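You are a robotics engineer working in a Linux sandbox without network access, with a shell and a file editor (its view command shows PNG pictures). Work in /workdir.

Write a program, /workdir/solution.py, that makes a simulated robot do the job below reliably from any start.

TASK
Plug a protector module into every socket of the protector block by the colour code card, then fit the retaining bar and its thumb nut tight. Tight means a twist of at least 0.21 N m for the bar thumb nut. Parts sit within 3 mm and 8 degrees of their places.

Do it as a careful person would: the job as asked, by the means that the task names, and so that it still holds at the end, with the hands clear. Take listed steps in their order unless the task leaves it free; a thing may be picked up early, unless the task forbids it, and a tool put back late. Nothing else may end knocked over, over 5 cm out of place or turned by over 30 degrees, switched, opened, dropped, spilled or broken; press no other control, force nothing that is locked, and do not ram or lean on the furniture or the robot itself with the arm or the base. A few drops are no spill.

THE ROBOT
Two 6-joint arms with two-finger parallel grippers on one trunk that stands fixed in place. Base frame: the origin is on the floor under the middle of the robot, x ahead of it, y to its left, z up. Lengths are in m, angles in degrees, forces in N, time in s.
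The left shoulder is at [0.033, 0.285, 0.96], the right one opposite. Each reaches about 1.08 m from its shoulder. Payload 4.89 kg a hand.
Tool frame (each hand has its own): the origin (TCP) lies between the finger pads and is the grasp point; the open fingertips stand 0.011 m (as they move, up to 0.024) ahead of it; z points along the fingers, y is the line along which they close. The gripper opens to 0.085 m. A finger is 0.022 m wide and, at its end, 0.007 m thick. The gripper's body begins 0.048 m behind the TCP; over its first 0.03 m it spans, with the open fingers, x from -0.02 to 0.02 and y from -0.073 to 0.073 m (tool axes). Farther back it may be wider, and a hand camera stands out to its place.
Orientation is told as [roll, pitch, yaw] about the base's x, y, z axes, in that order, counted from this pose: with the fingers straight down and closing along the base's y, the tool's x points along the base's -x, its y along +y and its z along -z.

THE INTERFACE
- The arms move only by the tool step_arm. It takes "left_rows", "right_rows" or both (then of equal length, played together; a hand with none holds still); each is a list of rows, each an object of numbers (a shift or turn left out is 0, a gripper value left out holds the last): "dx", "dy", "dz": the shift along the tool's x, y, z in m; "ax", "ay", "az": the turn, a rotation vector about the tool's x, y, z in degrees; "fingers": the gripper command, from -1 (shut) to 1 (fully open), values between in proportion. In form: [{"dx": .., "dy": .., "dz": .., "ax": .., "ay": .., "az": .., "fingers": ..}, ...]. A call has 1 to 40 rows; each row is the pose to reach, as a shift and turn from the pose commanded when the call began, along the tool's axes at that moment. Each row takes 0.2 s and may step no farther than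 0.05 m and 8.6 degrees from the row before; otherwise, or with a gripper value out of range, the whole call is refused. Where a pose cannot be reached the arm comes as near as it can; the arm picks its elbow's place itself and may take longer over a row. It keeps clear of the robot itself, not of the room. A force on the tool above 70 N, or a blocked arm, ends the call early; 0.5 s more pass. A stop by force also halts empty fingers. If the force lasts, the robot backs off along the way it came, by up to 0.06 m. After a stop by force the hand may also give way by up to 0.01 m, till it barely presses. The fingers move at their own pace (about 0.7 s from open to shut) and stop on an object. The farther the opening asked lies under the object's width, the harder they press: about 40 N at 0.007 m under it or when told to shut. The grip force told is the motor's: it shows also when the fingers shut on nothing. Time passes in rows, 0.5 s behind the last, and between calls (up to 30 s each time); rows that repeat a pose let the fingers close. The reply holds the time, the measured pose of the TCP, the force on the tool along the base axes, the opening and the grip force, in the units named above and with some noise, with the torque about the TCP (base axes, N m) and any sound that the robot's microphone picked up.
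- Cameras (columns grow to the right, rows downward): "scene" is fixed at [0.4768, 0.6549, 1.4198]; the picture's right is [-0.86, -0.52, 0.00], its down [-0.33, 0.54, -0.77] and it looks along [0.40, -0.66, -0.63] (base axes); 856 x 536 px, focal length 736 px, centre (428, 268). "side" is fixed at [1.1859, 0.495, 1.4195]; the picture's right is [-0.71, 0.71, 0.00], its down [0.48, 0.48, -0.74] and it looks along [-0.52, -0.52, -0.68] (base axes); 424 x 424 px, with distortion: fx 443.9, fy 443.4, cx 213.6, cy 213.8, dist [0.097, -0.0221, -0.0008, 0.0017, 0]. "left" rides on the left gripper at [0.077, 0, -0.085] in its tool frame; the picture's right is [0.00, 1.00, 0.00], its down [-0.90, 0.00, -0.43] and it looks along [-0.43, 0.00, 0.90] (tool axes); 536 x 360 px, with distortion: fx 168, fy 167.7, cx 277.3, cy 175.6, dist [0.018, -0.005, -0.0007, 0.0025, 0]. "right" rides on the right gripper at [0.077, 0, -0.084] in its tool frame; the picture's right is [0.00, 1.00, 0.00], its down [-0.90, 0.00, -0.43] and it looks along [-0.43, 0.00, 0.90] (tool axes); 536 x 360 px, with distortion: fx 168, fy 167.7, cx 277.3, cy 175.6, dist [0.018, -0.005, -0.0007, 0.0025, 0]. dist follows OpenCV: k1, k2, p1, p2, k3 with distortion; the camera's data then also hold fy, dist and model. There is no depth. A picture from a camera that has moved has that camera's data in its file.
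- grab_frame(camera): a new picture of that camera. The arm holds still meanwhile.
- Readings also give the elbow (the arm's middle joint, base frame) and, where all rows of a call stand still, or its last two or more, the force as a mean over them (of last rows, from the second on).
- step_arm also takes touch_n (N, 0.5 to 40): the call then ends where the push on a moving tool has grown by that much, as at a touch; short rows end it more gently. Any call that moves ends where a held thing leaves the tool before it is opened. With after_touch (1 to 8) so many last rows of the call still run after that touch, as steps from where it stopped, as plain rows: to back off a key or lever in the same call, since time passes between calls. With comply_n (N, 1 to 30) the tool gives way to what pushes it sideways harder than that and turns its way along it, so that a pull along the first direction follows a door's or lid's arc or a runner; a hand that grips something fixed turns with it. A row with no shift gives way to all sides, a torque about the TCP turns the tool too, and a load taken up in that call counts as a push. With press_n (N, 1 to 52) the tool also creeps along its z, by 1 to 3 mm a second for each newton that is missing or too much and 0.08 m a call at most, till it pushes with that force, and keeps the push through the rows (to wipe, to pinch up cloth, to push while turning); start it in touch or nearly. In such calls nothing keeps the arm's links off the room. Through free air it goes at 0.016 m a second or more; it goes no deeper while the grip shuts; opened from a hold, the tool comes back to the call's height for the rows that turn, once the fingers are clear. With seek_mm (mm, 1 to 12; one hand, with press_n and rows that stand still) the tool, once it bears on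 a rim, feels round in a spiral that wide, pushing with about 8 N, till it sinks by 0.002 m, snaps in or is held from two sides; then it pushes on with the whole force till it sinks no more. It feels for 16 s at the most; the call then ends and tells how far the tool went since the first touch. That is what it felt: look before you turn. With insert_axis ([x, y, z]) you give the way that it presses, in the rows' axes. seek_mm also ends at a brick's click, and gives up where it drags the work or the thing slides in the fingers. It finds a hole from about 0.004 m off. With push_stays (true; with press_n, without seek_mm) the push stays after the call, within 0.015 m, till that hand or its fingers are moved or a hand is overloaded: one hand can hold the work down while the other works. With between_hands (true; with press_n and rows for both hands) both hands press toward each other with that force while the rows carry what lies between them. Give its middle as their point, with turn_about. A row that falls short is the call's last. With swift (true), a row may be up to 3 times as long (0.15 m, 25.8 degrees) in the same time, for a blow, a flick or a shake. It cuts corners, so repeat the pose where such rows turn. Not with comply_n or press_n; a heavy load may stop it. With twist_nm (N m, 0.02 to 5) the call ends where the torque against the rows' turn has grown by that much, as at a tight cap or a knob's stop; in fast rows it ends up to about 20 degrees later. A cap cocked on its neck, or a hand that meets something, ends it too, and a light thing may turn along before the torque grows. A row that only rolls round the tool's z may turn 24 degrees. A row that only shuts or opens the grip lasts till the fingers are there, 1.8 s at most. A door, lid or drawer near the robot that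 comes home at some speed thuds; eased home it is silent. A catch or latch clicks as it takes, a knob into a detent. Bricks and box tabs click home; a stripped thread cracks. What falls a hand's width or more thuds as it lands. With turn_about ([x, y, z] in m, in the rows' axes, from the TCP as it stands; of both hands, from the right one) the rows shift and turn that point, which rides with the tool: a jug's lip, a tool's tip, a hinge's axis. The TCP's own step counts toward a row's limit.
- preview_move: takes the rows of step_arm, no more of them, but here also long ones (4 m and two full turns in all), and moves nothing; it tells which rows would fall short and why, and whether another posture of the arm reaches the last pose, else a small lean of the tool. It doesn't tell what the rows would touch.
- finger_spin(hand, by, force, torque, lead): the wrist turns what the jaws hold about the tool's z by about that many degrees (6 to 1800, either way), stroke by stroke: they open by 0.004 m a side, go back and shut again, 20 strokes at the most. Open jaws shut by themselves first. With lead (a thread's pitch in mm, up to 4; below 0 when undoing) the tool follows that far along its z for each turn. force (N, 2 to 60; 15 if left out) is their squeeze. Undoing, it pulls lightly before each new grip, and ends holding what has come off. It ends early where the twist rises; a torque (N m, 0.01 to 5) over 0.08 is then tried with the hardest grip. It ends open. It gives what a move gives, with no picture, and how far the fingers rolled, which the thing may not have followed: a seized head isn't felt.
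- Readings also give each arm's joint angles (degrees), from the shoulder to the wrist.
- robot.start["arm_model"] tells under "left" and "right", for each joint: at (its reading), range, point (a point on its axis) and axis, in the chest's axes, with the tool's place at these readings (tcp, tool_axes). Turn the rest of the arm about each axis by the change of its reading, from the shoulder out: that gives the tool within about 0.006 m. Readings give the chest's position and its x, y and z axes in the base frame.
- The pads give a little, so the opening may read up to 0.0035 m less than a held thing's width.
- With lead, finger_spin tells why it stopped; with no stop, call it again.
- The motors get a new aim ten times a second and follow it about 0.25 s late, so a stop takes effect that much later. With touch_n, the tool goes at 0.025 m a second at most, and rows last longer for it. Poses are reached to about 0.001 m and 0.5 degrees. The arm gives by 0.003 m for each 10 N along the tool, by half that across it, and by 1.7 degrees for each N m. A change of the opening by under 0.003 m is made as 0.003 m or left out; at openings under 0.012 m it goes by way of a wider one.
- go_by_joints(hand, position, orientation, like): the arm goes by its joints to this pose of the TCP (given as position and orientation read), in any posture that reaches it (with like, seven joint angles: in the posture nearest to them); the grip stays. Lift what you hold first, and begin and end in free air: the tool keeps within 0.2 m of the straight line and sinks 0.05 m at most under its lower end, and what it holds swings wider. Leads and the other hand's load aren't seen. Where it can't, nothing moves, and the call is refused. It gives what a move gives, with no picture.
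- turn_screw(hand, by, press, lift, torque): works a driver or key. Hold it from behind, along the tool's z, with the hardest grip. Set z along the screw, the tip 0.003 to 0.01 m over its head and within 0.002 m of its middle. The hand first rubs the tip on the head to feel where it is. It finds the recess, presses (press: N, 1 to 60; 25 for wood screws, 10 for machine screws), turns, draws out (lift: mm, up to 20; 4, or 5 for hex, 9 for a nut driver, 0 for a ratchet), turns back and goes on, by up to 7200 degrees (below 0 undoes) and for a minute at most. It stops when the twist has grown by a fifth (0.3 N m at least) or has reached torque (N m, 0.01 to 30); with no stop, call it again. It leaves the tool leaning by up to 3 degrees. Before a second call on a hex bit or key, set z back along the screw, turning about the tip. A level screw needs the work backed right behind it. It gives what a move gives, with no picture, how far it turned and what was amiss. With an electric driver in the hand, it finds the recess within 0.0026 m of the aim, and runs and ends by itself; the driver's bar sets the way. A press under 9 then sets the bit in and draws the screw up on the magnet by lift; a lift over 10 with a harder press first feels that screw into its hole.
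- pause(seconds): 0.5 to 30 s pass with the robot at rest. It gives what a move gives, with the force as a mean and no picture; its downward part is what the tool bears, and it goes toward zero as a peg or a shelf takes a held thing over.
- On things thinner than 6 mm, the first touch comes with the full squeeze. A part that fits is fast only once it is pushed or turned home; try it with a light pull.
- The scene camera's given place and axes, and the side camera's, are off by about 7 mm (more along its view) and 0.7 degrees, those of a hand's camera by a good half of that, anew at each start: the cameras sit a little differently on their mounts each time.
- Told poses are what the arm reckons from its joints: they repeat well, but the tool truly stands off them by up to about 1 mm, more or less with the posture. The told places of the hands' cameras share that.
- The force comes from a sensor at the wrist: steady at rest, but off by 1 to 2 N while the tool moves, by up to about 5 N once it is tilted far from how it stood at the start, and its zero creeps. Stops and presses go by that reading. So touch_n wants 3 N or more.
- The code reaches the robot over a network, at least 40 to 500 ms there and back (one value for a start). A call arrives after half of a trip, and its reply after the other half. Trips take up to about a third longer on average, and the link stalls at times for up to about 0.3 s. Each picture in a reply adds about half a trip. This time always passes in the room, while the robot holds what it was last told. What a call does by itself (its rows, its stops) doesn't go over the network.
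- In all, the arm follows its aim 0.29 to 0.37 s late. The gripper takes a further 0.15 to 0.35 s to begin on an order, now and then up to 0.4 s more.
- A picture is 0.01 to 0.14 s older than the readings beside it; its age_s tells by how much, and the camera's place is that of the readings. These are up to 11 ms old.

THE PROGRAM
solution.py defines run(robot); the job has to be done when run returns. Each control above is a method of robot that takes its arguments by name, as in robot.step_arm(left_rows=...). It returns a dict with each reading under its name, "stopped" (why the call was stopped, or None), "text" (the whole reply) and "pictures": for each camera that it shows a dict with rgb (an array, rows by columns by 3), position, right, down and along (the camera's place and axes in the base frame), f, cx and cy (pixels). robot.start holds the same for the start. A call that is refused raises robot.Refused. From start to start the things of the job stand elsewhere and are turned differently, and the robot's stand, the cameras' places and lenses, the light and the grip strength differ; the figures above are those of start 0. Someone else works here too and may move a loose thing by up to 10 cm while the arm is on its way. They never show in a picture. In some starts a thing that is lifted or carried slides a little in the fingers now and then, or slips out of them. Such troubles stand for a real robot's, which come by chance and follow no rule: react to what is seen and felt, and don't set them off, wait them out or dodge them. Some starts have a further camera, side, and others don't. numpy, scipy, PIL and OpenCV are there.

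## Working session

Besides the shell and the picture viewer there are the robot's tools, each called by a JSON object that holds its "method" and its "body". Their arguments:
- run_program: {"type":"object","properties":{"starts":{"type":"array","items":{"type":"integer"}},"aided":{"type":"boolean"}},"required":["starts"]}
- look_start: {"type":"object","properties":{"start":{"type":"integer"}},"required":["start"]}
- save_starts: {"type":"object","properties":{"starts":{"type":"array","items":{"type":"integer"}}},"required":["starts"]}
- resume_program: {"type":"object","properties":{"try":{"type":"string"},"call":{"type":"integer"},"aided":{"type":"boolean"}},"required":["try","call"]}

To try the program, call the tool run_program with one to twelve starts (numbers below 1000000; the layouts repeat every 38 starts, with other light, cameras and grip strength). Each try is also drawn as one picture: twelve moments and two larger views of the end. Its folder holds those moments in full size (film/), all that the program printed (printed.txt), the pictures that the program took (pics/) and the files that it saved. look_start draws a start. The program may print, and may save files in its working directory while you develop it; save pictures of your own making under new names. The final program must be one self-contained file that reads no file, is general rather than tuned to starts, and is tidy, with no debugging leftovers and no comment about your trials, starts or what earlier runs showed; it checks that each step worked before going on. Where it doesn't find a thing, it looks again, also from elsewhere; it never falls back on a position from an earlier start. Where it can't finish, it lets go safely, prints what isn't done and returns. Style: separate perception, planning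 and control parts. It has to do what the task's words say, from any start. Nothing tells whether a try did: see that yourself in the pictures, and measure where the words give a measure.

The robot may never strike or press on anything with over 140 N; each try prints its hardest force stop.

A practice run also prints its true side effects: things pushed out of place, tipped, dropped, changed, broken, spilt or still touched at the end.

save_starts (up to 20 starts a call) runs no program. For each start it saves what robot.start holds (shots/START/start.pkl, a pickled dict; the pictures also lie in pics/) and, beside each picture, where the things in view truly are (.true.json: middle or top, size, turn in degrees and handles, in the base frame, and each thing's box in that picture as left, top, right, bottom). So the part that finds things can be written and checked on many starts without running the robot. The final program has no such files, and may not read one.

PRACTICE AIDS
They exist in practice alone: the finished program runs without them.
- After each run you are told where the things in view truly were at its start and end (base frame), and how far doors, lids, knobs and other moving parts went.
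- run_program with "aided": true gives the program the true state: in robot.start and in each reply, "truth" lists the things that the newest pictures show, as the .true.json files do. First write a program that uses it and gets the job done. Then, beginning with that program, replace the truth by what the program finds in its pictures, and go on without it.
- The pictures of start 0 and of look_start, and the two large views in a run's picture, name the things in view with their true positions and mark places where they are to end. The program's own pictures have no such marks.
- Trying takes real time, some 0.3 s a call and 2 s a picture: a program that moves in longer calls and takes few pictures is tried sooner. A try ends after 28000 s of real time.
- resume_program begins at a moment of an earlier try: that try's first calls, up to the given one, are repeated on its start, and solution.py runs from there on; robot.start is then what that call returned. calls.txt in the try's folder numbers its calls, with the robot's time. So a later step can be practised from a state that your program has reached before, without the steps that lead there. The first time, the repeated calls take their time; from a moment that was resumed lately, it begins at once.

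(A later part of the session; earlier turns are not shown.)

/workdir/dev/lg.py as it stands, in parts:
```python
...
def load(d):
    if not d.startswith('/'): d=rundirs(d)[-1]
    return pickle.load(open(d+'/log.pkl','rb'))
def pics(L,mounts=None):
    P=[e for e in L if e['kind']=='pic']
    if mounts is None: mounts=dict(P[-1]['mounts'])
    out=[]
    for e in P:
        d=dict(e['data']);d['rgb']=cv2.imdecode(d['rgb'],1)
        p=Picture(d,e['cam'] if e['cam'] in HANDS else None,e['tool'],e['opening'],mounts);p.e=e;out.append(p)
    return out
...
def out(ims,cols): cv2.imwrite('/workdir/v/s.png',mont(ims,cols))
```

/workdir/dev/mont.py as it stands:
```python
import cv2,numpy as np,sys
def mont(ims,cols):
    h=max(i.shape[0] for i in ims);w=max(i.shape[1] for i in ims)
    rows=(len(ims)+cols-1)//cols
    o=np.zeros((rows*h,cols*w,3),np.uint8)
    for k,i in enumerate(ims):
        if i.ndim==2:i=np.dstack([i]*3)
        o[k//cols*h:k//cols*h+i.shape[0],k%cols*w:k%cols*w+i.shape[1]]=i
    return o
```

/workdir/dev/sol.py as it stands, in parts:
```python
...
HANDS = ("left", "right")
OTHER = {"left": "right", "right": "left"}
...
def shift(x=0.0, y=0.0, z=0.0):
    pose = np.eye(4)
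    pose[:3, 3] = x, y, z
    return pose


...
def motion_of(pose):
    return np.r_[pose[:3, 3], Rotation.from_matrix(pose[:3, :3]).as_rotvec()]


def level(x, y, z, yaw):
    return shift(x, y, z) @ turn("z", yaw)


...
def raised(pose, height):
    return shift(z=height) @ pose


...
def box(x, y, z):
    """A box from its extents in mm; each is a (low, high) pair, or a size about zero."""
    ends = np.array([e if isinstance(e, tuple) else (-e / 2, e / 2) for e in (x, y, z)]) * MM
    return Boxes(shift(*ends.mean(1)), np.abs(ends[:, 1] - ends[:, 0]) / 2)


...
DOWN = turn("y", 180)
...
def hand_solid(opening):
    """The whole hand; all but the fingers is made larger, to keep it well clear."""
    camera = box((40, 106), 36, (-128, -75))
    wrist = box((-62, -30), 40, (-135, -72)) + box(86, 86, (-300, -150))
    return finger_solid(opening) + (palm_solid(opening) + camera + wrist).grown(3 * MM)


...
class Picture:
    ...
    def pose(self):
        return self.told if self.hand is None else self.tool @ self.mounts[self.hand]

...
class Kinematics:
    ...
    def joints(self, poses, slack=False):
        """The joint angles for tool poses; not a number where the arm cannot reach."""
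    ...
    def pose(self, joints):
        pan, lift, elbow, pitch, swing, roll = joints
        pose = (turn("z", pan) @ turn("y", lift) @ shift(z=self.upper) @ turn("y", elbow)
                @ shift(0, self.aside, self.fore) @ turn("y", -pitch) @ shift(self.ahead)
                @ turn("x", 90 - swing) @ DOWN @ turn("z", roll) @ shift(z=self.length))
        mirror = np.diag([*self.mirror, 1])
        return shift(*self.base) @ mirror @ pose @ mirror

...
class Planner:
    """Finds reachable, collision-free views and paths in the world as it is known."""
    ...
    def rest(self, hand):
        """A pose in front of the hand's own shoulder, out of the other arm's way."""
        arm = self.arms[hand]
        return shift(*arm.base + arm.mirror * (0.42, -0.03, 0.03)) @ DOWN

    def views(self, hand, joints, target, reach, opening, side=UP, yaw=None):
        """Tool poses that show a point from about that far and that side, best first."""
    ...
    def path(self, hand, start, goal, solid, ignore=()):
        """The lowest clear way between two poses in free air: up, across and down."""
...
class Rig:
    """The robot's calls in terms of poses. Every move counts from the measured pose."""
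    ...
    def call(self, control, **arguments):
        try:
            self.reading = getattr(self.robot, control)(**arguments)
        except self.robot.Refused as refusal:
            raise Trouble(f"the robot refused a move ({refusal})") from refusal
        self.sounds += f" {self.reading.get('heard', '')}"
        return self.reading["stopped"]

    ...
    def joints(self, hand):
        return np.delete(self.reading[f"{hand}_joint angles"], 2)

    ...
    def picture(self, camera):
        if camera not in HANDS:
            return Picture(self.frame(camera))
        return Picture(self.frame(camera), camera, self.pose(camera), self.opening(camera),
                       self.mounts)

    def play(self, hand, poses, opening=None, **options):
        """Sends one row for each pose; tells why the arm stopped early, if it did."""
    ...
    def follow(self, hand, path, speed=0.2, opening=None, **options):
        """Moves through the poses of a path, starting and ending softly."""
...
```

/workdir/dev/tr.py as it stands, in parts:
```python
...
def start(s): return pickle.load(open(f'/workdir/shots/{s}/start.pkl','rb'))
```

View /workdir/v/s.png

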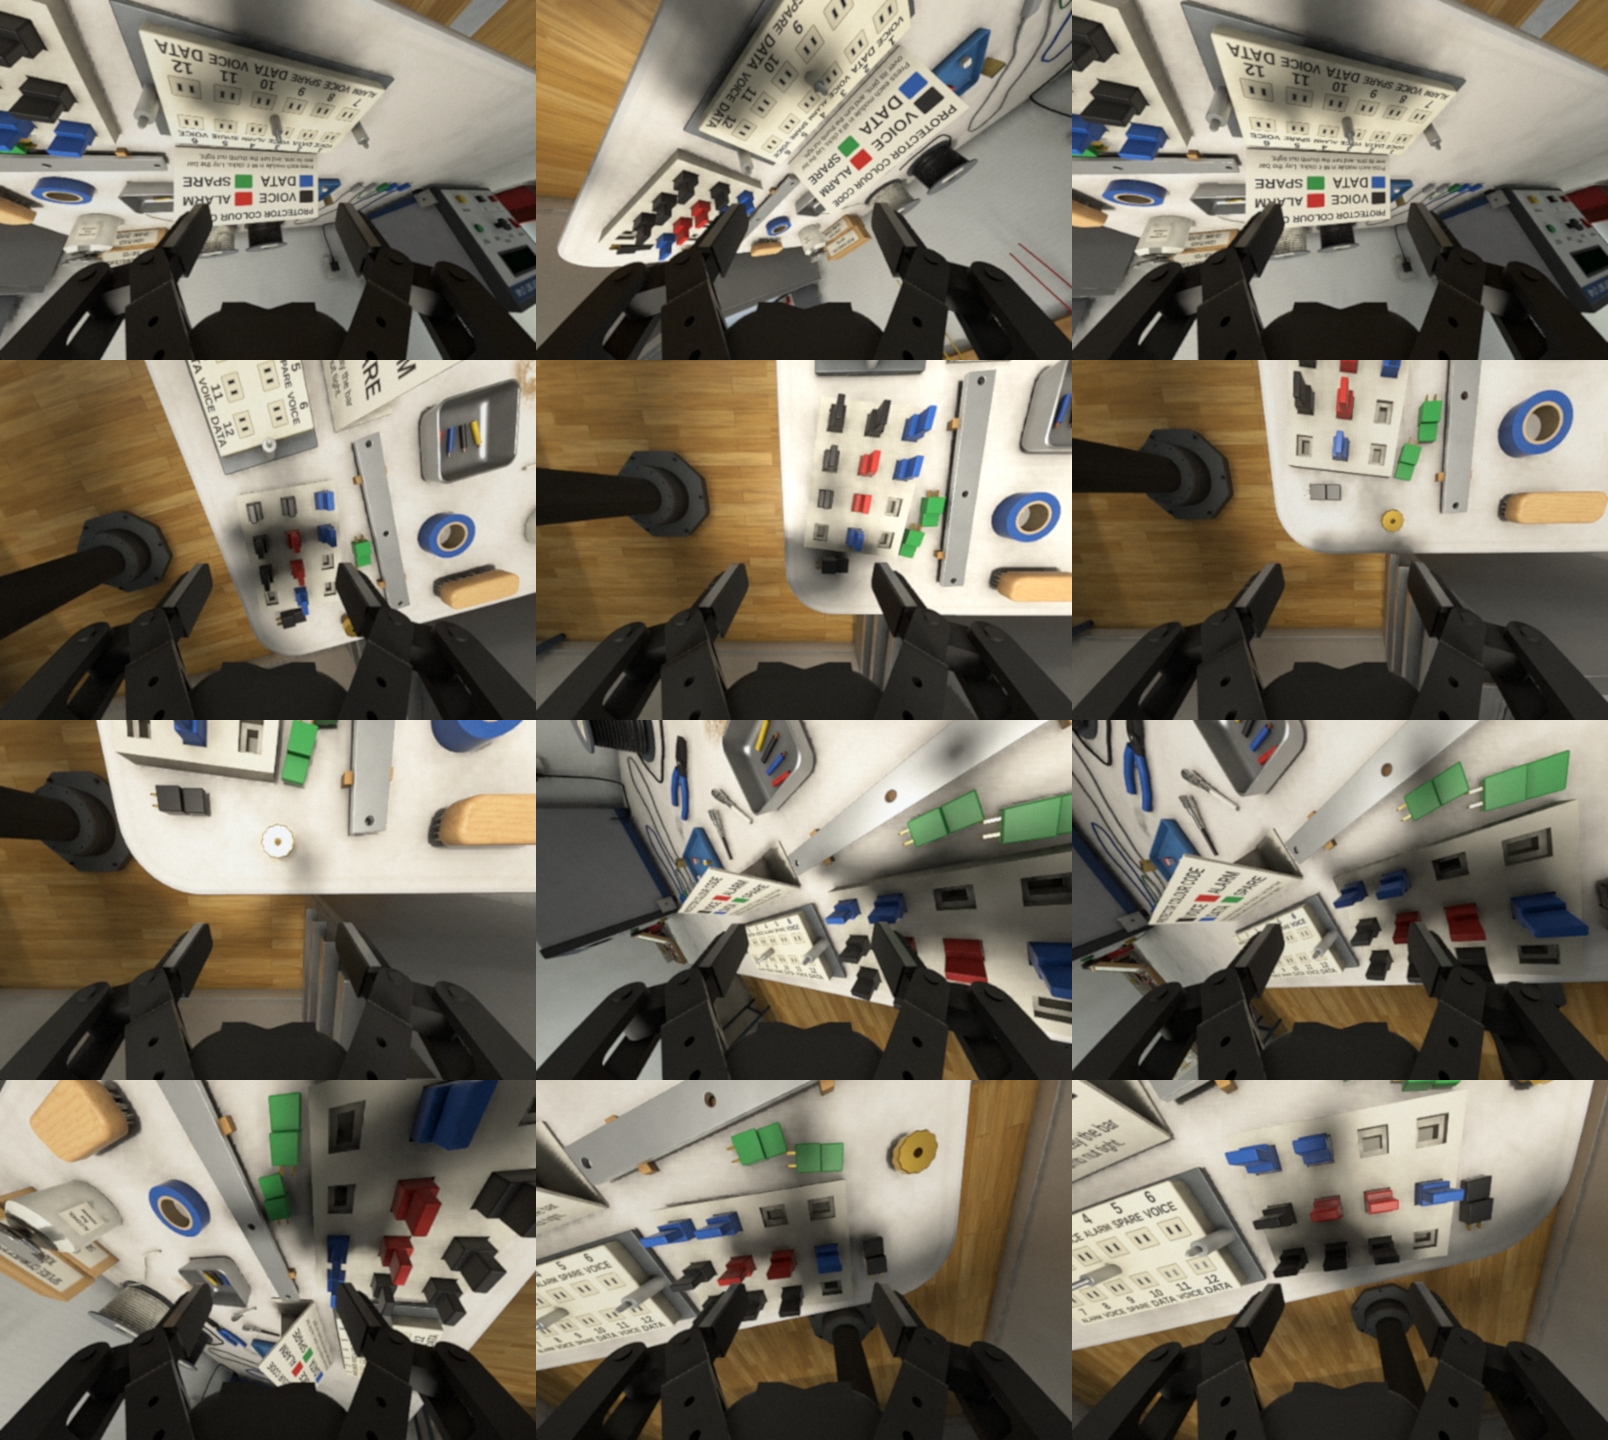

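```bash
cd /workdir/dev; cat > e5.py <<'E'
class World:
    def obstacles(self,ignore=()): return self.o
def run(robot):
    rig=Rig(robot);w=World();w.o=box(4000,4000,(0,845));P=Planner(robot.start,w,rig.mounts)
    def err(h,T):
        e=motion_of(inv(T)@rig.pose(h));return np.r_[(rig.pose(h)-T)[:3,3]*1000,np.degrees(e[3:])].round(2)
    def go(h,T,op=None): 
        s=rig.follow(h,P.path(h,rig.pose(h),T,hand_solid(0.085)),0.24,opening=op);print(h,rig.reading['time'],s,err(h,T))
        for k in range(2): rig.call('pause',seconds=0.5);print('   pause',rig.reading['time'],err(h,T))
        for k in range(2): rig.play(h,[T,T]);print('   fix  ',rig.reading['time'],err(h,T))
        rig.call('pause',seconds=0.5);print('   pause',rig.reading['time'],err(h,T))
    def look(h,t,reach,op,**kw):
        for c,T in P.views(h,rig.joints(h),np.array(t),reach,op,**kw):
            go(h,T,op);return rig.picture(h)
    tr=lambda n:[t for t in robot.start['truth'] if t['name']==n]
    b=tr('protector block')[0];B=level(*b['centre'][:2],0.764,b['yaw'])
    for h in HANDS: rig.call('pause',seconds=0.5);rig.picture(h)
    for h in HANDS:
        go(OTHER[h],P.rest(OTHER[h]));m=1 if h=='left' else -1
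        for yaw,side,op in [(0,(0,0,1),.085),(-95,(0,.5,1),.04),(0,(-.7,0,1),.02),(95,(0,-.5,1),.0),(150,(-.3,0,1),.085)]:
            p=look(h,B[:3,3],0.2,op,side=np.array(side),yaw=yaw)
E
cat sol.py e5.py logger.py > ../solution.py
```

```text
(no output)
```

{"method": "run_program", "body": {"starts": [0,1,4], "aided": true}}

```text
start 0: the program ran to its end; ended at 128 s after 86 calls; force stops 0; side effects: none; picture: runs/008_start0/film.png
truly, at the start (base frame, m): protector block middle [0.783, 0.155, 0.77], turned -90.0 degrees; retaining bar middle [0.917, -0.089, 0.753], turned -90.0 degrees; protector module middle [0.699, -0.012, 0.748], turned 179.0 degrees; protector module middle [0.783, -0.163, 0.768], turned -90.0 degrees; protector module middle [0.704, -0.111, 0.748], turned -9.0 degrees; protector module middle [0.783, -0.079, 0.768], turned -90.0 degrees; protector module middle [0.825, -0.121, 0.768], turned -90.0 degrees; protector module middle [0.741, -0.121, 0.768], turned -90.0 degrees; protector module middle [0.783, -0.121, 0.768], turned -90.0 degrees; protector module middle [0.741, -0.163, 0.768], turned -90.0 degrees; protector module middle [0.868, -0.146, 0.748], turned -17.0 degrees; protector module middle [0.857, 0.0, 0.748], turned -148.0 degrees; protector module middle [0.783, -0.037, 0.768], turned -90.0 degrees; protector module middle [0.825, -0.079, 0.768], turned -90.0 degrees; bar thumb nut middle [0.806, -0.239, 0.752], turned 76.0 degrees; module holder middle [0.783, -0.1, 0.75], turned -90.0 degrees
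truly, at the end (base frame, m): protector block middle [0.783, 0.155, 0.77], turned -90.0 degrees; retaining bar middle [0.917, -0.089, 0.753], turned -90.0 degrees; protector module middle [0.699, -0.012, 0.748], turned 179.0 degrees; protector module middle [0.783, -0.163, 0.768], turned -90.0 degrees; protector module middle [0.704, -0.111, 0.748], turned -9.0 degrees; protector module middle [0.783, -0.079, 0.768], turned -90.0 degrees; protector module middle [0.825, -0.121, 0.768], turned -90.0 degrees; protector module middle [0.741, -0.121, 0.768], turned -90.0 degrees; protector module middle [0.783, -0.121, 0.768], turned -90.0 degrees; protector module middle [0.741, -0.163, 0.768], turned -90.0 degrees; protector module middle [0.868, -0.146, 0.748], turned -17.0 degrees; protector module middle [0.857, 0.0, 0.748], turned -148.0 degrees; protector module middle [0.783, -0.037, 0.768], turned -90.0 degrees; protector module middle [0.825, -0.079, 0.768], turned -90.0 degrees; bar thumb nut middle [0.806, -0.239, 0.752], turned 76.0 degrees; colour code card middle [0.896, 0.267, 0.79], turned -89.0 degrees

start 1: the program ran to its end; ended at 113 s after 86 calls; force stops 0; side effects: none; picture: runs/008_start1/film.png
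truly, at the start (base frame, m): protector block middle [0.783, 0.055, 0.77], turned -90.0 degrees; retaining bar middle [0.919, -0.203, 0.753], turned -87.0 degrees; protector module middle [0.721, -0.102, 0.748], turned -67.0 degrees; protector module middle [0.783, -0.263, 0.768], turned -90.0 degrees; protector module middle [0.683, -0.162, 0.748], turned 145.0 degrees; protector module middle [0.783, -0.179, 0.768], turned -90.0 degrees; protector module middle [0.825, -0.221, 0.768], turned -90.0 degrees; protector module middle [0.741, -0.221, 0.768], turned -90.0 degrees; protector module middle [0.783, -0.221, 0.768], turned -90.0 degrees; protector module middle [0.685, -0.279, 0.748], turned 10.0 degrees; protector module middle [0.862, -0.269, 0.748], turned -175.0 degrees; protector module middle [0.825, -0.137, 0.768], turned -90.0 degrees; protector module middle [0.783, -0.137, 0.768], turned -90.0 degrees; protector module middle [0.865, -0.169, 0.748], turned 167.0 degrees; bar thumb nut middle [0.839, -0.348, 0.752], turned -124.0 degrees; module holder middle [0.783, -0.2, 0.75], turned -90.0 degrees
truly, at the end (base frame, m): protector block middle [0.783, 0.055, 0.77], turned -90.0 degrees; retaining bar middle [0.919, -0.203, 0.753], turned -87.0 degrees; protector module middle [0.721, -0.102, 0.748], turned -67.0 degrees; protector module middle [0.783, -0.263, 0.768], turned -90.0 degrees; protector module middle [0.683, -0.162, 0.748], turned 145.0 degrees; protector module middle [0.783, -0.179, 0.768], turned -90.0 degrees; protector module middle [0.825, -0.221, 0.768], turned -90.0 degrees; protector module middle [0.741, -0.221, 0.768], turned -90.0 degrees; protector module middle [0.783, -0.221, 0.768], turned -90.0 degrees;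 protector module middle [0.685, -0.279, 0.748], turned 10.0 degrees; protector module middle [0.862, -0.269, 0.748], turned -175.0 degrees; protector module middle [0.825, -0.137, 0.768], turned -90.0 degrees; protector module middle [0.783, -0.137, 0.768], turned -90.0 degrees; protector module middle [0.865, -0.169, 0.748], turned 167.0 degrees; bar thumb nut middle [0.839, -0.348, 0.752], turned -124.0 degrees; colour code card middle [0.906, 0.065, 0.79], turned -90.0 degrees

start 4: the program ran to its end; ended at 136 s after 86 calls; force stops 0; side effects: none; picture: runs/008_start4/film.png
truly, at the start (base frame, m): protector block middle [0.783, 0.105, 0.77], turned -90.0 degrees; retaining bar middle [0.9, -0.16, 0.753], turned -90.0 degrees; protector module middle [0.685, -0.016, 0.748], turned 118.0 degrees; protector module middle [0.783, -0.213, 0.768], turned -90.0 degrees; protector module middle [0.741, -0.129, 0.768], turned -90.0 degrees; protector module middle [0.783, -0.129, 0.768], turned -90.0 degrees; protector module middle [0.862, -0.162, 0.748], turned -169.0 degrees; protector module middle [0.681, -0.141, 0.748], turned -111.0 degrees; protector module middle [0.783, -0.171, 0.768], turned -90.0 degrees; protector module middle [0.741, -0.213, 0.768], turned -90.0 degrees; protector module middle [0.825, -0.213, 0.768], turned -90.0 degrees; protector module middle [0.86, -0.11, 0.748], turned 9.0 degrees; protector module middle [0.8, -0.046, 0.748], turned -100.0 degrees; protector module middle [0.825, -0.129, 0.768], turned -90.0 degrees; bar thumb nut middle [0.832, -0.296, 0.752], turned -79.0 degrees; module holder middle [0.783, -0.15, 0.75], turned -90.0 degrees
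truly, at the end (base frame, m): protector block middle [0.783, 0.105, 0.77], turned -90.0 degrees; retaining bar middle [0.9, -0.16, 0.753], turned -90.0 degrees; protector module middle [0.685, -0.016, 0.748], turned 118.0 degrees; protector module middle [0.783, -0.213, 0.768], turned -90.0 degrees; protector module middle [0.741, -0.129, 0.768], turned -90.0 degrees; protector module middle [0.783, -0.129, 0.768], turned -90.0 degrees; protector module middle [0.862, -0.162, 0.748], turned -169.0 degrees; protector module middle [0.681, -0.141, 0.748], turned -111.0 degrees; protector module middle [0.783, -0.171, 0.768], turned -90.0 degrees; protector module middle [0.741, -0.213, 0.768], turned -90.0 degrees; protector module middle [0.825, -0.213, 0.768], turned -90.0 degrees; protector module middle [0.86, -0.11, 0.748], turned 9.0 degrees; protector module middle [0.8, -0.046, 0.748], turned -100.0 degrees; protector module middle [0.825, -0.129, 0.768], turned -90.0 degrees; bar thumb nut middle [0.832, -0.296, 0.752], turned -79.0 degrees; colour code card middle [0.906, 0.115, 0.79], turned -90.0 degrees
```

```bash
cd /workdir/dev; sed -n 7,42p ../runs/008_start1/out.txt; cat > t.py <<'E'
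from lg import *
for s in (0,1,4):
    L=load(f'008_start{s}');P=pics(L)
    for h in HANDS:
        Q=[p for p in P if p.hand==h]
        print(s,h,(Q[0].mounts[h][:3,3]*1000).round(2))
        for p in Q:
            m=inv(p.tool)@p.told;print('   ',(m[:3,3]*1000).round(2),np.degrees(motion_of(inv(p.mounts[h])@m)[3:]),((p.told-p.pose)[:3,3]*1000).round(2))
E
python3 t.py
```

```text
left 13.1 None [-0.01  0.1  -0.39  0.    0.1   0.  ]
   pause 14.2 [-0.11  0.1  -0.29  0.    0.1   0.  ]
   pause 15.3 [-0.11  0.2  -0.39  0.    0.1   0.  ]
   fix   16.4 [-0.21  0.    0.91  0.    0.1   0.  ]
   fix   17.5 [ 1.09 -0.5  -0.39  0.    0.1   0.  ]
   pause 18.6 [ 1.09 -0.4  -0.29  0.    0.1   0.  ]
left 22.6 None [-0.7   0.51 -0.76 -0.08 -0.1  -0.18]
   pause 23.7 [-0.7   0.51 -0.76 -0.08 -0.1  -0.18]
   pause 24.8 [-0.7   0.51 -0.76 -0.08 -0.1  -0.18]
   fix   25.9 [-0.5  -0.29  0.44 -0.3   0.1   0.46]
   fix   27.0 [ 0.5  -0.39 -0.46 -0.02 -0.2  -0.27]
   pause 28.1 [ 0.6  -0.39 -0.36 -0.02 -0.2  -0.27]
left 31.9 None [ 0.29  0.8   0.64 -0.04 -0.1   0.37]
   pause 33.0 [ 0.29  0.8   0.64 -0.04 -0.1   0.37]
   pause 34.1 [ 0.29  0.8   0.64 -0.04 -0.1   0.37]
   fix   35.2 [-0.21 -0.6  -0.26 -0.08  0.4  -0.18]
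   fix   36.4 [ 0.59  0.7  -0.46 -0.24 -0.1  -0.09]
   pause 37.5 [ 0.59  0.6  -0.46 -0.24 -0.1  -0.09]
left 41.2 None [-0.7  -0.71  0.64  0.18  0.3   0.18]
   pause 42.3 [-0.7  -0.71  0.54  0.18  0.3   0.18]
   pause 43.5 [-0.7  -0.71  0.54  0.18  0.3   0.18]
   fix   44.6 [-0.1   0.29 -0.36 -0.18 -0.1  -0.18]
   fix   45.7 [-0.2   0.19 -0.26  0.02 -0.1   0.27]
   pause 46.8 [-0.2   0.19 -0.26  0.02 -0.1   0.27]
left 49.9 None [ 0.18 -0.45  0.46  0.    0.1  -0.1 ]
   pause 51.0 [ 0.18 -0.55  0.26 -0.    0.1   0.  ]
   pause 52.2 [ 0.18 -0.55  0.36 -0.    0.1   0.  ]
   fix   53.3 [-0.02  0.25  0.26 -0.    0.1   0.  ]
   fix   54.4 [ 0.08  0.25 -0.54 -0.    0.1   0.  ]
   pause 55.5 [ 0.08  0.25 -0.44 -0.    0.1   0.  ]
left 60.8 None [-0.3 -0.5  0.5 -0.  -0.2 -0.2]
   pause 61.9 [-0.3 -0.5  0.4 -0.  -0.2 -0.2]
   pause 63.1 [-0.3 -0.5  0.4 -0.  -0.2 -0.2]
   fix   64.2 [-0.2 -0.5 -0.6  0.2  0.3  0.3]
   fix   65.3 [ 0.7  0.5  0.7 -0.5  0.  -0.2]
   pause 66.4 [ 0.6  0.5  0.7 -0.5  0.  -0.2]
0 left [ 76.75  -1.   -84.63]
    [ 76.85  -1.   -84.63] [ 0.    0.01 -0.01] [-0.1  0.   0. ]
    [ 76.85  -1.1  -84.53] [ 0.01 -0.02  0.  ] [-0.1 -0.1 -0.1]
    [ 75.98  -0.16 -84.45] [ 0.04 -0.06 -0.13] [ 0.83 -0.79  0.15]
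    [ 77.01  -0.94 -84.59] [ 0.01 -0.02 -0.06] [-0.22  0.06 -0.15]
    [ 77.81   0.48 -84.96] [-0.15 -0.04 -0.03] [-1.48 -1.1  -0.13]
    [ 77.37   0.81 -84.95] [-0.06 -0.12 -0.09] [-0.37 -1.9  -0.07]
0 right [ 76.9  -0.8 -84.3]
    [ 77.   -0.8 -84.4] [ 0.    0.01 -0.01] [-0.1 -0.   0.1]
    [ 76.92  -0.6  -84.57] [-0.02  0.    0.01] [-0.05  0.15  0.3 ]
    [ 76.24   0.58 -84.59] [ 0.04 -0.17 -0.05] [ 1.12 -0.91  0.58]
    [ 76.72  -0.6  -84.61] [-0.03 -0.03  0.06] [0.04 0.2  0.36]
    [ 77.28  -0.2  -85.16] [-0.1   0.03  0.01] [-0.59 -0.7   0.63]
    [ 77.59   0.5  -84.62] [-0.16 -0.08 -0.03] [-0.06 -1.5   0.03]
1 left [ 75.75   0.   -84.57]
    [ 75.75   0.   -84.57] [-0.    0.01 -0.02] [0. 0. 0.]
    [ 75.85  -0.1  -84.47] [-0.01 -0.01 -0.  ] [-0.1 -0.1 -0.1]
    [ 77.08   0.9  -84.63] [ 0.02 -0.01 -0.06] [ 0.9   1.24 -0.49]
    [ 76.15   0.28 -84.46] [ 0.04  0.04 -0.01] [-0.32  0.28 -0.27]
    [ 76.78  -0.9  -84.52] [-0.02  0.01 -0.02] [ 0.9  -0.92 -0.47]
    [ 77.49  -0.43 -84.36] [-0.04  0.09 -0.05] [ 1.73 -0.5  -0.2 ]
1 right [ 76.3    0.2  -84.77]
    [ 76.3    0.1  -84.77] [-0.    0.   -0.01] [ 0.  -0.1  0. ]
    [ 76.01   0.36 -84.54] [-0.04 -0.02  0.07] [ 0.29  0.2  -0.19]
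    [ 76.71   0.7  -84.65] [-0.07  0.01  0.  ] [ 0.5   0.37 -0.2 ]
    [ 76.33   0.41 -84.16] [-0.03  0.01  0.06] [ 0.22  0.21 -0.57]
    [ 76.7   -0.7  -84.32] [-0.11 -0.01  0.03] [ 0.9  -0.18 -0.57]
    [ 77.44  -0.69 -84.36] [-0.15  0.04  0.05] [ 1.47  0.27 -0.21]
4 left [ 76.4  -0.9 -84.6]
    [ 76.3  -0.9 -84.6] [-0.01  0.01 -0.01] [ 0.1 -0.   0. ]
    [ 76.1   -0.93 -84.7 ] [ 0.01  0.05 -0.08] [ 0.3  -0.03  0.1 ]
    [ 76.2    0.18 -84.21] [0.11 0.08 0.03] [ 1.08 -0.34 -0.27]
    [ 76.22  -0.99 -84.35] [0.01 0.04 0.03] [ 0.26 -0.1  -0.16]
    [ 77.59  -0.72 -85.12] [-0.   -0.03 -0.07] [-0.18 -1.29 -0.01]
    [ 77.51   0.63 -84.78] [ 0.14 -0.06 -0.08] [ 0.2  -1.88 -0.14]
4 right [ 76.5  -0.3 -84.6]
    [ 76.5  -0.3 -84.6] [ 0.    0.01 -0.01] [0. 0. 0.]
    [ 76.54  -0.66 -84.69] [ 0.05  0.09 -0.02] [-0.04 -0.37  0.01]
    [ 76.26   0.51 -84.4 ] [ 0.22  0.11 -0.01] [ 0.83 -0.27 -0.07]
    [ 76.51  -0.34 -84.4 ] [0.06 0.04 0.01] [ 0.08 -0.04 -0.19]
    [ 77.43  -0.49 -84.89] [ 0.04 -0.02 -0.14] [ 0.19 -0.96 -0.12]
    [ 77.67   0.06 -84.43] [ 0.1  -0.   -0.09] [ 0.86 -0.85 -0.24]
```

```bash
cd /workdir/dev; cat > t.py <<'E'
from lg import *
import re
for s in (0,1,4):
    T=open(f'/workdir/runs/008_start{s}/out.txt').read().split('\n')
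    R=np.array([[float(x) for x in re.search(r'\[(.*)\]',l).group(1).split()] for l in T if '[' in l]).reshape(-1,6,6)
    a,b,c=R[:,2],R[:,3],R[:,4]
    print(s,'sd',a.std(0),b.std(0),c.std(0),'mean',a.mean(0),b.mean(0),c.mean(0))
    print('  slope',(a[:,:3]*b[:,:3]).sum()/(a[:,:3]**2).sum(),(c[:,:3]*b[:,:3]).sum()/(b[:,:3]**2).sum(),(a[:,3:]*b[:,3:]).sum()/(a[:,3:]**2).sum())
L=load('008_start1')
for e in [e for e in L if e['kind']=='call'][8:32]:
    r=e['read'];print(e['control'],r['left_position'],r['left_orientation'],r['left_joint angles'],{k:round(v*(1000 if k[0]=='d' else 1),2) for k,v in e['kw'].get('left_rows',(0,{}))[1].items()})
E
python3 t.py;  sed -n 7,30p ../runs/008_start0/out.txt
```

```text
0 sd [0.51 0.39 0.34 0.1  0.15 0.14] [0.29 0.3  0.27 0.09 0.12 0.19] [0.55 0.38 0.55 0.13 0.2  0.24] mean [-0.07  0.24  0.03  0.01  0.04  0.01] [ 0.06 -0.09 -0.   -0.    0.02  0.05] [ 0.01 -0.01 -0.09  0.02 -0.03 -0.06]
  slope -0.0425232248794298 -1.1153040507879217 0.3585669781931463
1 sd [0.47 0.48 1.02 0.19 0.21 0.22] [0.15 0.3  0.45 0.15 0.17 0.19] [0.4  0.37 0.42 0.19 0.19 0.16] mean [-0.15 -0.14 -0.26  0.09 -0.01  0.07] [-0.17 -0.11 -0.01 -0.06  0.12  0.06] [ 0.3   0.15 -0.01 -0.09  0.03 -0.09]
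  slope -0.07331522050886259 -0.5920317246817097 -0.3336264509321139
4 sd [0.74 0.55 0.38 0.19 0.18 0.14] [0.39 0.35 0.3  0.16 0.2  0.11] [0.41 0.5  0.38 0.13 0.18 0.14] mean [-0.21 -0.1   0.05  0.02 -0.02 -0.  ] [ 0.18  0.2  -0.07  0.05  0.06 -0.03] [ 0.1  -0.01  0.02 -0.04  0.01  0.01]
  slope -0.07746198551070771 -0.5685461059777486 -0.3784304726938962
step_arm [0.8309, 0.0551, 0.8771] [0.0, 0.1, 0.0] [16.3, 57.1, 0.0, 43.3, 100.4, 90.0, 16.2] {'dx': -207.21, 'dy': -55.2, 'dz': 168.85, 'ax': 0.0, 'ay': -0.1, 'az': 0.0, 'fingers': 1.0}
pause [0.8308, 0.0551, 0.8772] [0.0, 0.1, 0.0] [16.3, 57.1, 0.0, 43.4, 100.4, 90.0, 16.2] {}
pause [0.8308, 0.0552, 0.8771] [0.0, 0.1, 0.0] [16.3, 57.1, 0.0, 43.4, 100.4, 90.0, 16.2] {}
step_arm [0.8307, 0.055, 0.8784] [0.0, 0.1, 0.0] [16.3, 57.1, 0.0, 43.3, 100.3, 90.0, 16.2] {'dx': -0.11, 'dy': -0.2, 'dz': -0.39, 'ax': 0.0, 'ay': -0.1, 'az': 0.0}
step_arm [0.832, 0.0545, 0.8771] [0.0, 0.1, 0.0] [16.3, 57.4, 0.0, 42.8, 100.2, 90.0, 16.3] {'dx': -0.21, 'dy': 0.0, 'dz': 0.91, 'ax': 0.0, 'ay': -0.1, 'az': 0.0}
pause [0.832, 0.0546, 0.8772] [0.0, 0.1, 0.0] [16.3, 57.4, 0.0, 42.8, 100.2, 90.0, 16.3] {}
step_arm [0.7823, 0.0579, 0.8864] [0.0, -24.1, -89.8] [10.0, 44.8, 0.0, 69.5, 119.0, 66.3, -78.8] {'dx': 49.02, 'dy': 2.79, 'dz': -9.88, 'ax': 18.75, 'ay': -18.9, 'az': 88.58, 'fingers': -0.06}
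pause [0.7823, 0.0579, 0.8864] [0.0, -24.1, -89.8] [10.0, 44.9, 0.0, 69.5, 118.9, 66.3, -78.8] {}
pause [0.7823, 0.0579, 0.8864] [0.0, -24.1, -89.8] [10.0, 44.8, 0.0, 69.5, 118.9, 66.3, -78.8] {}
step_arm [0.7825, 0.0571, 0.8876] [0.5, -23.9, -90.5] [10.1, 44.8, 0.0, 69.5, 119.1, 66.5, -79.2] {'dx': -0.78, 'dy': 0.7, 'dz': -0.49, 'ax': 0.08, 'ay': 0.1, 'az': 0.18}
step_arm [0.7835, 0.057, 0.8867] [-0.1, -24.2, -89.7] [10.0, 45.1, 0.0, 69.1, 118.6, 66.2, -78.8] {'dx': 0.44, 'dy': 0.49, 'dz': 0.29, 'ax': 0.3, 'ay': -0.1, 'az': -0.46}
pause [0.7836, 0.057, 0.8868] [-0.1, -24.2, -89.7] [10.0, 45.1, 0.0, 69.1, 118.6, 66.2, -78.8] {}
step_arm [0.7809, 0.0558, 0.8878] [0.2, -24.1, -0.4] [19.7, 41.8, 0.0, 80.0, 144.7, 98.0, 17.7] {'dx': -1.96, 'dy': -3.0, 'dz': 0.49, 'ax': -36.71, 'ay': 0.09, 'az': -81.89, 'fingers': -0.53}
pause [0.7809, 0.0558, 0.8878] [0.2, -24.1, -0.4] [19.7, 41.8, 0.0, 80.0, 144.7, 97.9, 17.7] {}
pause [0.7809, 0.0558, 0.8878] [0.2, -24.1, -0.4] [19.7, 41.8, 0.0, 80.0, 144.7, 97.9, 17.7] {}
step_arm [0.7804, 0.0544, 0.8869] [0.0, -23.6, 0.2] [19.7, 42.0, 0.0, 79.7, 144.0, 97.9, 18.3] {'dx': 0.52, 'dy': -0.8, 'dz': 0.46, 'ax': 0.04, 'ay': 0.1, 'az': -0.37}
step_arm [0.7812, 0.0557, 0.8867] [0.2, -24.1, 0.1] [19.7, 41.9, 0.0, 80.0, 144.6, 98.2, 18.2] {'dx': -0.3, 'dy': 0.6, 'dz': -0.15, 'ax': 0.08, 'ay': -0.4, 'az': 0.18}
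pause [0.7812, 0.0556, 0.8867] [0.2, -24.1, 0.1] [19.7, 41.9, 0.0, 80.0, 144.6, 98.2, 18.2] {}
step_arm [0.7823, 0.0519, 0.8878] [-0.1, -23.7, 89.8] [23.8, 58.3, 0.0, 40.1, 88.5, 111.6, 115.5] {'dx': -1.83, 'dy': -2.99, 'dz': 0.3, 'ax': -36.47, 'ay': 0.22, 'az': -82.08, 'fingers': -1.0}
pause [0.7823, 0.0519, 0.8877] [-0.1, -23.7, 89.8] [23.8, 58.3, 0.0, 40.1, 88.6, 111.6, 115.4] {}
pause [0.7823, 0.0519, 0.8877] [-0.1, -23.7, 89.8] [23.8, 58.3, 0.0, 40.1, 88.6, 111.6, 115.5] {}
step_arm [0.7829, 0.0529, 0.8868] [0.1, -24.1, 90.2] [23.8, 58.8, 0.0, 39.2, 87.6, 111.9, 116.0] {'dx': -0.44, 'dy': -0.7, 'dz': 0.78, 'ax': -0.18, 'ay': -0.3, 'az': -0.18}
step_arm [0.7828, 0.0528, 0.8869] [0.1, -24.1, 89.7] [23.9, 58.6, 0.0, 39.6, 88.0, 112.0, 115.5] {'dx': 0.12, 'dy': -0.1, 'dz': -0.45, 'ax': 0.18, 'ay': 0.1, 'az': 0.18}
pause [0.7828, 0.0528, 0.8869] [0.1, -24.1, 89.7] [23.9, 58.6, 0.0, 39.6, 88.0, 112.0, 115.5] {}
left 15.2 None [-0.02  0.4  -0.12  0.   -0.1   0.  ]
   pause 16.4 [-0.12  0.5   0.08  0.   -0.1   0.  ]
   pause 17.7 [-0.12  0.5  -0.02  0.   -0.1   0.  ]
   fix   18.9 [ 0.18 -0.4   0.08  0.   -0.1   0.  ]
   fix   20.2 [-0.12  0.6   0.18  0.   -0.1   0.  ]
   pause 21.4 [-0.12  0.6   0.08  0.   -0.1   0.  ]
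left 25.7 None [ 0.1  -0.64  0.19  0.16  0.1  -0.09]
   pause 27.0 [ 0.1  -0.64  0.19  0.12  0.1  -0.18]
   pause 28.2 [ 0.1  -0.64  0.19  0.12  0.1  -0.18]
   fix   29.5 [-0.4   0.26  0.39  0.12  0.1  -0.18]
   fix   30.8 [ 0.9  -0.14 -0.91  0.1  -0.3   0.46]
   pause 32.0 [ 0.9  -0.14 -0.81  0.1  -0.3   0.46]
left 36.3 None [-0.56  0.2   0.59 -0.04  0.1  -0.09]
   pause 37.6 [-0.56  0.3   0.49 -0.04  0.1  -0.09]
   pause 38.8 [-0.56  0.3   0.49 -0.    0.1   0.  ]
   fix   40.1 [-0.16 -0.6  -0.41 -0.04  0.1  -0.09]
   fix   41.4 [ 0.14  0.6   0.39 -0.1  -0.1  -0.  ]
   pause 42.6 [ 0.04  0.4   0.29 -0.26 -0.3   0.09]
left 46.6 None [ 0.2   0.24  0.19 -0.2   0.4   0.  ]
   pause 47.9 [ 0.2   0.24  0.09 -0.2   0.4   0.  ]
   pause 49.2 [ 0.3   0.24  0.09 -0.2   0.4   0.  ]
   fix   50.5 [ 0.2   0.04  0.09 -0.04 -0.2  -0.09]
   fix   51.7 [-0.5  -0.46 -0.71 -0.04 -0.2  -0.09]
   pause 52.9 [-0.5  -0.46 -0.71 -0.04 -0.2  -0.09]
```

```bash
cd /workdir/dev; cat > e6.py <<'E'
class World:
    def obstacles(self,ignore=()): return self.o
def run(robot):
    rig=Rig(robot);w=World();w.o=box(4000,4000,(0,800));P=Planner(robot.start,w,rig.mounts);h='right'
    np.set_printoptions(suppress=True,precision=2,linewidth=200,sign=' ',floatmode='fixed')
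    def err(T):
        e=motion_of(inv(T)@rig.pose(h));return np.r_[(rig.pose(h)-T)[:3,3]*1000,np.degrees(e[3:])].round(2)
    rs=np.random.RandomState(0)
    for k in range(8):
        T=level(rs.uniform(.7,.83),rs.uniform(-.25,-.05),rs.uniform(.93,.94),rs.choice([-90,90])+rs.uniform(-10,10))@DOWN
        rig.follow(h,P.path(h,rig.pose(h),T,hand_solid(0.085)),0.24);print('go   ',err(T),rig.reading[h+'_position'],rig.reading[h+'_orientation'])
        def rows(tag,rows,**kw):
            rig.call('step_arm',right_rows=rows,**kw);print(tag,err(T),rig.reading[h+'_position'],rig.reading[h+'_orientation'],rig.reading['time'])
        for j in range(2): rows('zero ',[{'dz':0}])
        rows('zero6',[{'dz':0}]*6)
        for j in range(2): T=raised(T,-.01);rows('down ',[{'dz':.005},{'dz':.01}])
        for j in range(2): T=raised(T,-.01);rows('touch',[{'dz':.002*i} for i in range(1,6)],touch_n=6)
        for j in range(4): T=T@shift(.0003);rows('x+.3 ',[{'dx':.0003}])
E
cat sol.py e6.py logger.py > ../solution.py
```

```text
(no output)
```

{"method": "run_program", "body": {"starts": [1], "aided": true}}

```text
start 1: the program ran to its end; ended at 132 s after 96 calls; force stops 0; side effects: none; picture: runs/009_start1/film.png
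truly, at the start (base frame, m): protector block middle [0.783, 0.055, 0.77], turned -90.0 degrees; retaining bar middle [0.919, -0.203, 0.753], turned -87.0 degrees; protector module middle [0.721, -0.102, 0.748], turned -67.0 degrees; protector module middle [0.783, -0.263, 0.768], turned -90.0 degrees; protector module middle [0.683, -0.162, 0.748], turned 145.0 degrees; protector module middle [0.783, -0.179, 0.768], turned -90.0 degrees; protector module middle [0.825, -0.221, 0.768], turned -90.0 degrees; protector module middle [0.741, -0.221, 0.768], turned -90.0 degrees; protector module middle [0.783, -0.221, 0.768], turned -90.0 degrees; protector module middle [0.685, -0.279, 0.748], turned 10.0 degrees; protector module middle [0.862, -0.269, 0.748], turned -175.0 degrees; protector module middle [0.825, -0.137, 0.768], turned -90.0 degrees; protector module middle [0.783, -0.137, 0.768], turned -90.0 degrees; protector module middle [0.865, -0.169, 0.748], turned 167.0 degrees; bar thumb nut middle [0.839, -0.348, 0.752], turned -124.0 degrees; module holder middle [0.783, -0.2, 0.75], turned -90.0 degrees
truly, at the end (base frame, m): protector block middle [0.783, 0.055, 0.77], turned -90.0 degrees; retaining bar middle [0.919, -0.203, 0.753], turned -87.0 degrees; protector module middle [0.721, -0.102, 0.748], turned -67.0 degrees; protector module middle [0.783, -0.263, 0.768], turned -90.0 degrees; protector module middle [0.683, -0.162, 0.748], turned 145.0 degrees; protector module middle [0.783, -0.179, 0.768], turned -90.0 degrees; protector module middle [0.825, -0.221, 0.768], turned -90.0 degrees; protector module middle [0.741, -0.221, 0.768], turned -90.0 degrees; protector module middle [0.783, -0.221, 0.768], turned -90.0 degrees;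 protector module middle [0.685, -0.279, 0.748], turned 10.0 degrees; protector module middle [0.862, -0.269, 0.748], turned -175.0 degrees; protector module middle [0.825, -0.137, 0.768], turned -90.0 degrees; protector module middle [0.783, -0.137, 0.768], turned -90.0 degrees; protector module middle [0.865, -0.169, 0.748], turned 167.0 degrees; bar thumb nut middle [0.839, -0.348, 0.752], turned -124.0 degrees; module holder middle [0.783, -0.2, 0.75], turned -90.0 degrees
```

```bash
cd /workdir; head -60 runs/009_start1/out.txt
```

```text
go    [-0.55  0.26 -0.33 -0.20  0.20 -0.05] [0.7708, -0.1067, 0.9357] [0.2, 0.2, 97.0]
zero  [-0.45  0.06 -0.23 -0.20  0.20  0.05] [0.7709, -0.1069, 0.9358] [0.2, 0.2, 96.9] 4.6
zero  [-0.45  0.06 -0.23 -0.20  0.20  0.05] [0.7709, -0.1069, 0.9358] [0.2, 0.2, 96.9] 5.5
zero6 [-0.55  0.16 -0.23 -0.20  0.20  0.05] [0.7708, -0.1068, 0.9358] [0.2, 0.2, 96.9] 7.5
down  [-0.55 -0.14 -0.03 -0.20  0.20  0.05] [0.7708, -0.1071, 0.926] [0.2, 0.2, 96.9] 8.6
down  [-0.45 -0.04 -0.63 -0.20  0.20  0.05] [0.7709, -0.107, 0.9154] [0.2, 0.2, 96.9] 9.7
touch [-0.65 -0.14 -0.23 -0.20  0.20  0.05] [0.7707, -0.1071, 0.9058] [0.2, 0.2, 96.9] 11.4
touch [-0.45 -0.24  0.37 -0.20  0.20  0.05] [0.7709, -0.1072, 0.8964] [0.2, 0.2, 96.9] 13.1
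x+.3  [-0.58  0.06  0.37 -0.20  0.20  0.05] [0.7708, -0.1072, 0.8964] [0.2, 0.2, 96.9] 14.0
x+.3  [-0.62  0.36  0.37 -0.20  0.20  0.05] [0.7708, -0.1072, 0.8964] [0.2, 0.2, 96.9] 14.9
x+.3  [-0.25 -0.24  0.17 -0.20  0.20  0.05] [0.7712, -0.1081, 0.8962] [0.2, 0.2, 96.9] 15.8
x+.3  [-0.29  0.05  0.27 -0.20  0.20  0.05] [0.7712, -0.1081, 0.8963] [0.2, 0.2, 96.9] 16.7
go    [-0.06  0.22 -0.38 -0.20  0.10 -0.13] [0.781, -0.1729, 0.9326] [0.2, 0.1, -80.6]
zero  [-0.06  0.32 -0.38 -0.20  0.10 -0.13] [0.781, -0.1728, 0.9326] [0.2, 0.1, -80.6] 23.3
zero  [-0.06  0.32 -0.38 -0.20  0.10 -0.13] [0.781, -0.1728, 0.9326] [0.2, 0.1, -80.6] 24.2
zero6 [-0.06  0.32 -0.38 -0.20  0.10 -0.13] [0.781, -0.1728, 0.9326] [0.2, 0.1, -80.6] 26.1
down  [ 0.14  0.22 -0.68 -0.10  0.10 -0.13] [0.7812, -0.1729, 0.9223] [0.1, 0.1, -80.6] 27.3
down  [ 0.04  0.02 -0.68 -0.20  0.10 -0.13] [0.7811, -0.1731, 0.9123] [0.2, 0.1, -80.6] 28.4
touch [ 0.14  0.02 -0.58 -0.20  0.10 -0.13] [0.7812, -0.1731, 0.9024] [0.2, 0.1, -80.6] 30.1
touch [-0.36 -0.08 -0.58 -0.10  0.10 -0.13] [0.7807, -0.1732, 0.8924] [0.1, 0.1, -80.6] 31.8
x+.3  [-0.21 -0.27 -0.48 -0.20  0.10 -0.13] [0.7808, -0.1731, 0.8925] [0.2, 0.1, -80.6] 32.7
x+.3  [-0.17 -0.67 -0.48 -0.20  0.10 -0.13] [0.7808, -0.1732, 0.8925] [0.2, 0.1, -80.6] 33.6
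x+.3  [-0.32  0.24 -0.38 -0.20  0.10 -0.13] [0.7806, -0.172, 0.8926] [0.2, 0.1, -80.6] 34.5
x+.3  [-0.27 -0.16 -0.38 -0.20  0.10 -0.13] [0.7806, -0.1721, 0.8926] [0.2, 0.1, -80.6] 35.4
go    [ 0.25  0.05  0.51  0.20  0.20  0.26] [0.7501, -0.0916, 0.9358] [-0.2, 0.2, -92.4]
zero  [ 0.25 -0.05  0.31  0.20  0.30  0.16] [0.7501, -0.0917, 0.9356] [-0.2, 0.3, -92.3] 38.0
zero  [ 0.25 -0.05  0.31  0.20  0.30  0.16] [0.7501, -0.0917, 0.9356] [-0.2, 0.3, -92.3] 39.0
zero6 [ 0.25 -0.05  0.31  0.20  0.30  0.16] [0.7501, -0.0917, 0.9356] [-0.2, 0.3, -92.3] 40.9
down  [-0.05  0.15  0.21  0.20  0.30  0.16] [0.7498, -0.0915, 0.9255] [-0.2, 0.3, -92.3] 42.0
down  [ 0.05  0.05 -0.09  0.20  0.20  0.16] [0.7499, -0.0916, 0.9152] [-0.2, 0.2, -92.3] 43.1
touch [ 0.15  0.05  0.21  0.20  0.30  0.16] [0.75, -0.0916, 0.9055] [-0.2, 0.3, -92.3] 44.8
touch [ 0.35  0.35 -0.09  0.20  0.30  0.16] [0.7502, -0.0913, 0.8952] [-0.2, 0.3, -92.3] 46.5
x+.3  [ 0.24  0.06 -0.09  0.20  0.30  0.16] [0.7501, -0.0913, 0.8952] [-0.2, 0.3, -92.3] 47.4
x+.3  [ 0.23 -0.24 -0.09  0.20  0.30  0.16] [0.7501, -0.0913, 0.8952] [-0.2, 0.3, -92.3] 48.3
x+.3  [-0.08  0.16 -0.19  0.20  0.30  0.16] [0.7498, -0.0906, 0.8951] [-0.2, 0.3, -92.3] 49.2
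x+.3  [-0.09 -0.14 -0.19  0.20  0.30  0.16] [0.7498, -0.0906, 0.8951] [-0.2, 0.3, -92.3] 50.1
go    [ 0.51  0.42  0.92  0.00 -0.10  0.15] [0.8092, -0.1821, 0.9374] [0.0, -0.1, -83.5]
zero  [ 0.51  0.52  0.92  0.00 -0.10  0.15] [0.8092, -0.182, 0.9374] [0.0, -0.1, -83.5] 53.0
zero  [ 0.51  0.52  0.92  0.00 -0.10  0.15] [0.8092, -0.182, 0.9374] [0.0, -0.1, -83.5] 53.9
zero6 [ 0.51  0.52  0.92  0.00 -0.10  0.15] [0.8092, -0.182, 0.9374] [0.0, -0.1, -83.5] 55.8
down  [ 0.51  0.42  0.32  0.00 -0.10  0.15] [0.8092, -0.1821, 0.9268] [0.0, -0.1, -83.5] 56.9
down  [ 0.61  0.62  1.22  0.00 -0.10  0.15] [0.8093, -0.1819, 0.9177] [0.0, -0.1, -83.5] 58.0
touch [ 0.51  0.72  0.42  0.00 -0.10  0.15] [0.8092, -0.1818, 0.9069] [0.0, -0.1, -83.5] 59.7
touch [ 0.51  0.52  0.82  0.00 -0.10  0.15] [0.8092, -0.182, 0.8973] [0.0, -0.1, -83.5] 61.5
x+.3  [ 0.64  0.22  0.82  0.00 -0.10  0.15] [0.8093, -0.182, 0.8973] [0.0, -0.1, -83.5] 62.4
x+.3  [ 0.68 -0.08  0.82  0.00 -0.10  0.15] [0.8093, -0.182, 0.8973] [0.0, -0.1, -83.5] 63.3
x+.3  [ 0.31  0.63  0.92  0.00 -0.10  0.15] [0.8089, -0.181, 0.8974] [0.0, -0.1, -83.5] 64.2
x+.3  [ 0.35  0.33  0.92  0.00 -0.10  0.15] [0.8089, -0.181, 0.8974] [0.0, -0.1, -83.5] 65.2
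go    [-0.56  0.50 -0.69 -0.00 -0.10 -0.48] [0.8006, -0.0755, 0.9391] [0.0, -0.1, -83.5]
zero  [-0.56  0.30 -0.59 -0.00 -0.10 -0.48] [0.8006, -0.0757, 0.9392] [0.0, -0.1, -83.5] 68.0
zero  [-0.56  0.30 -0.59 -0.00 -0.10 -0.48] [0.8006, -0.0757, 0.9392] [0.0, -0.1, -83.5] 68.9
zero6 [-0.56  0.30 -0.69 -0.00 -0.10 -0.48] [0.8006, -0.0757, 0.9391] [0.0, -0.1, -83.5] 70.8
down  [-0.36  0.40 -0.59 -0.00 -0.10 -0.48] [0.8008, -0.0756, 0.9292] [0.0, -0.1, -83.5] 71.9
down  [-0.46  0.20 -0.29 -0.00 -0.10 -0.48] [0.8007, -0.0758, 0.9195] [0.0, -0.1, -83.5] 73.0
touch [-0.16  0.20 -0.39 -0.00 -0.10 -0.48] [0.801, -0.0758, 0.9094] [0.0, -0.1, -83.5] 74.8
touch [-0.36  0.20 -0.69 -0.00 -0.10 -0.48] [0.8008, -0.0758, 0.8991] [0.0, -0.1, -83.5] 76.5
x+.3  [-0.33 -0.10 -0.59 -0.00 -0.10 -0.48] [0.8008, -0.0758, 0.8992] [0.0, -0.1, -83.5] 77.4
x+.3  [-0.30 -0.40 -0.59 -0.00 -0.10 -0.48] [0.8008, -0.0758, 0.8992] [0.0, -0.1, -83.5] 78.3
x+.3  [-0.47  0.00 -0.59 -0.00 -0.10 -0.48] [0.8006, -0.0751, 0.8992] [0.0, -0.1, -83.5] 79.2
x+.3  [-0.33 -0.30 -0.59 -0.00 -0.10 -0.48] [0.8007, -0.0751, 0.8992] [0.0, -0.1, -83.5] 80.1
```

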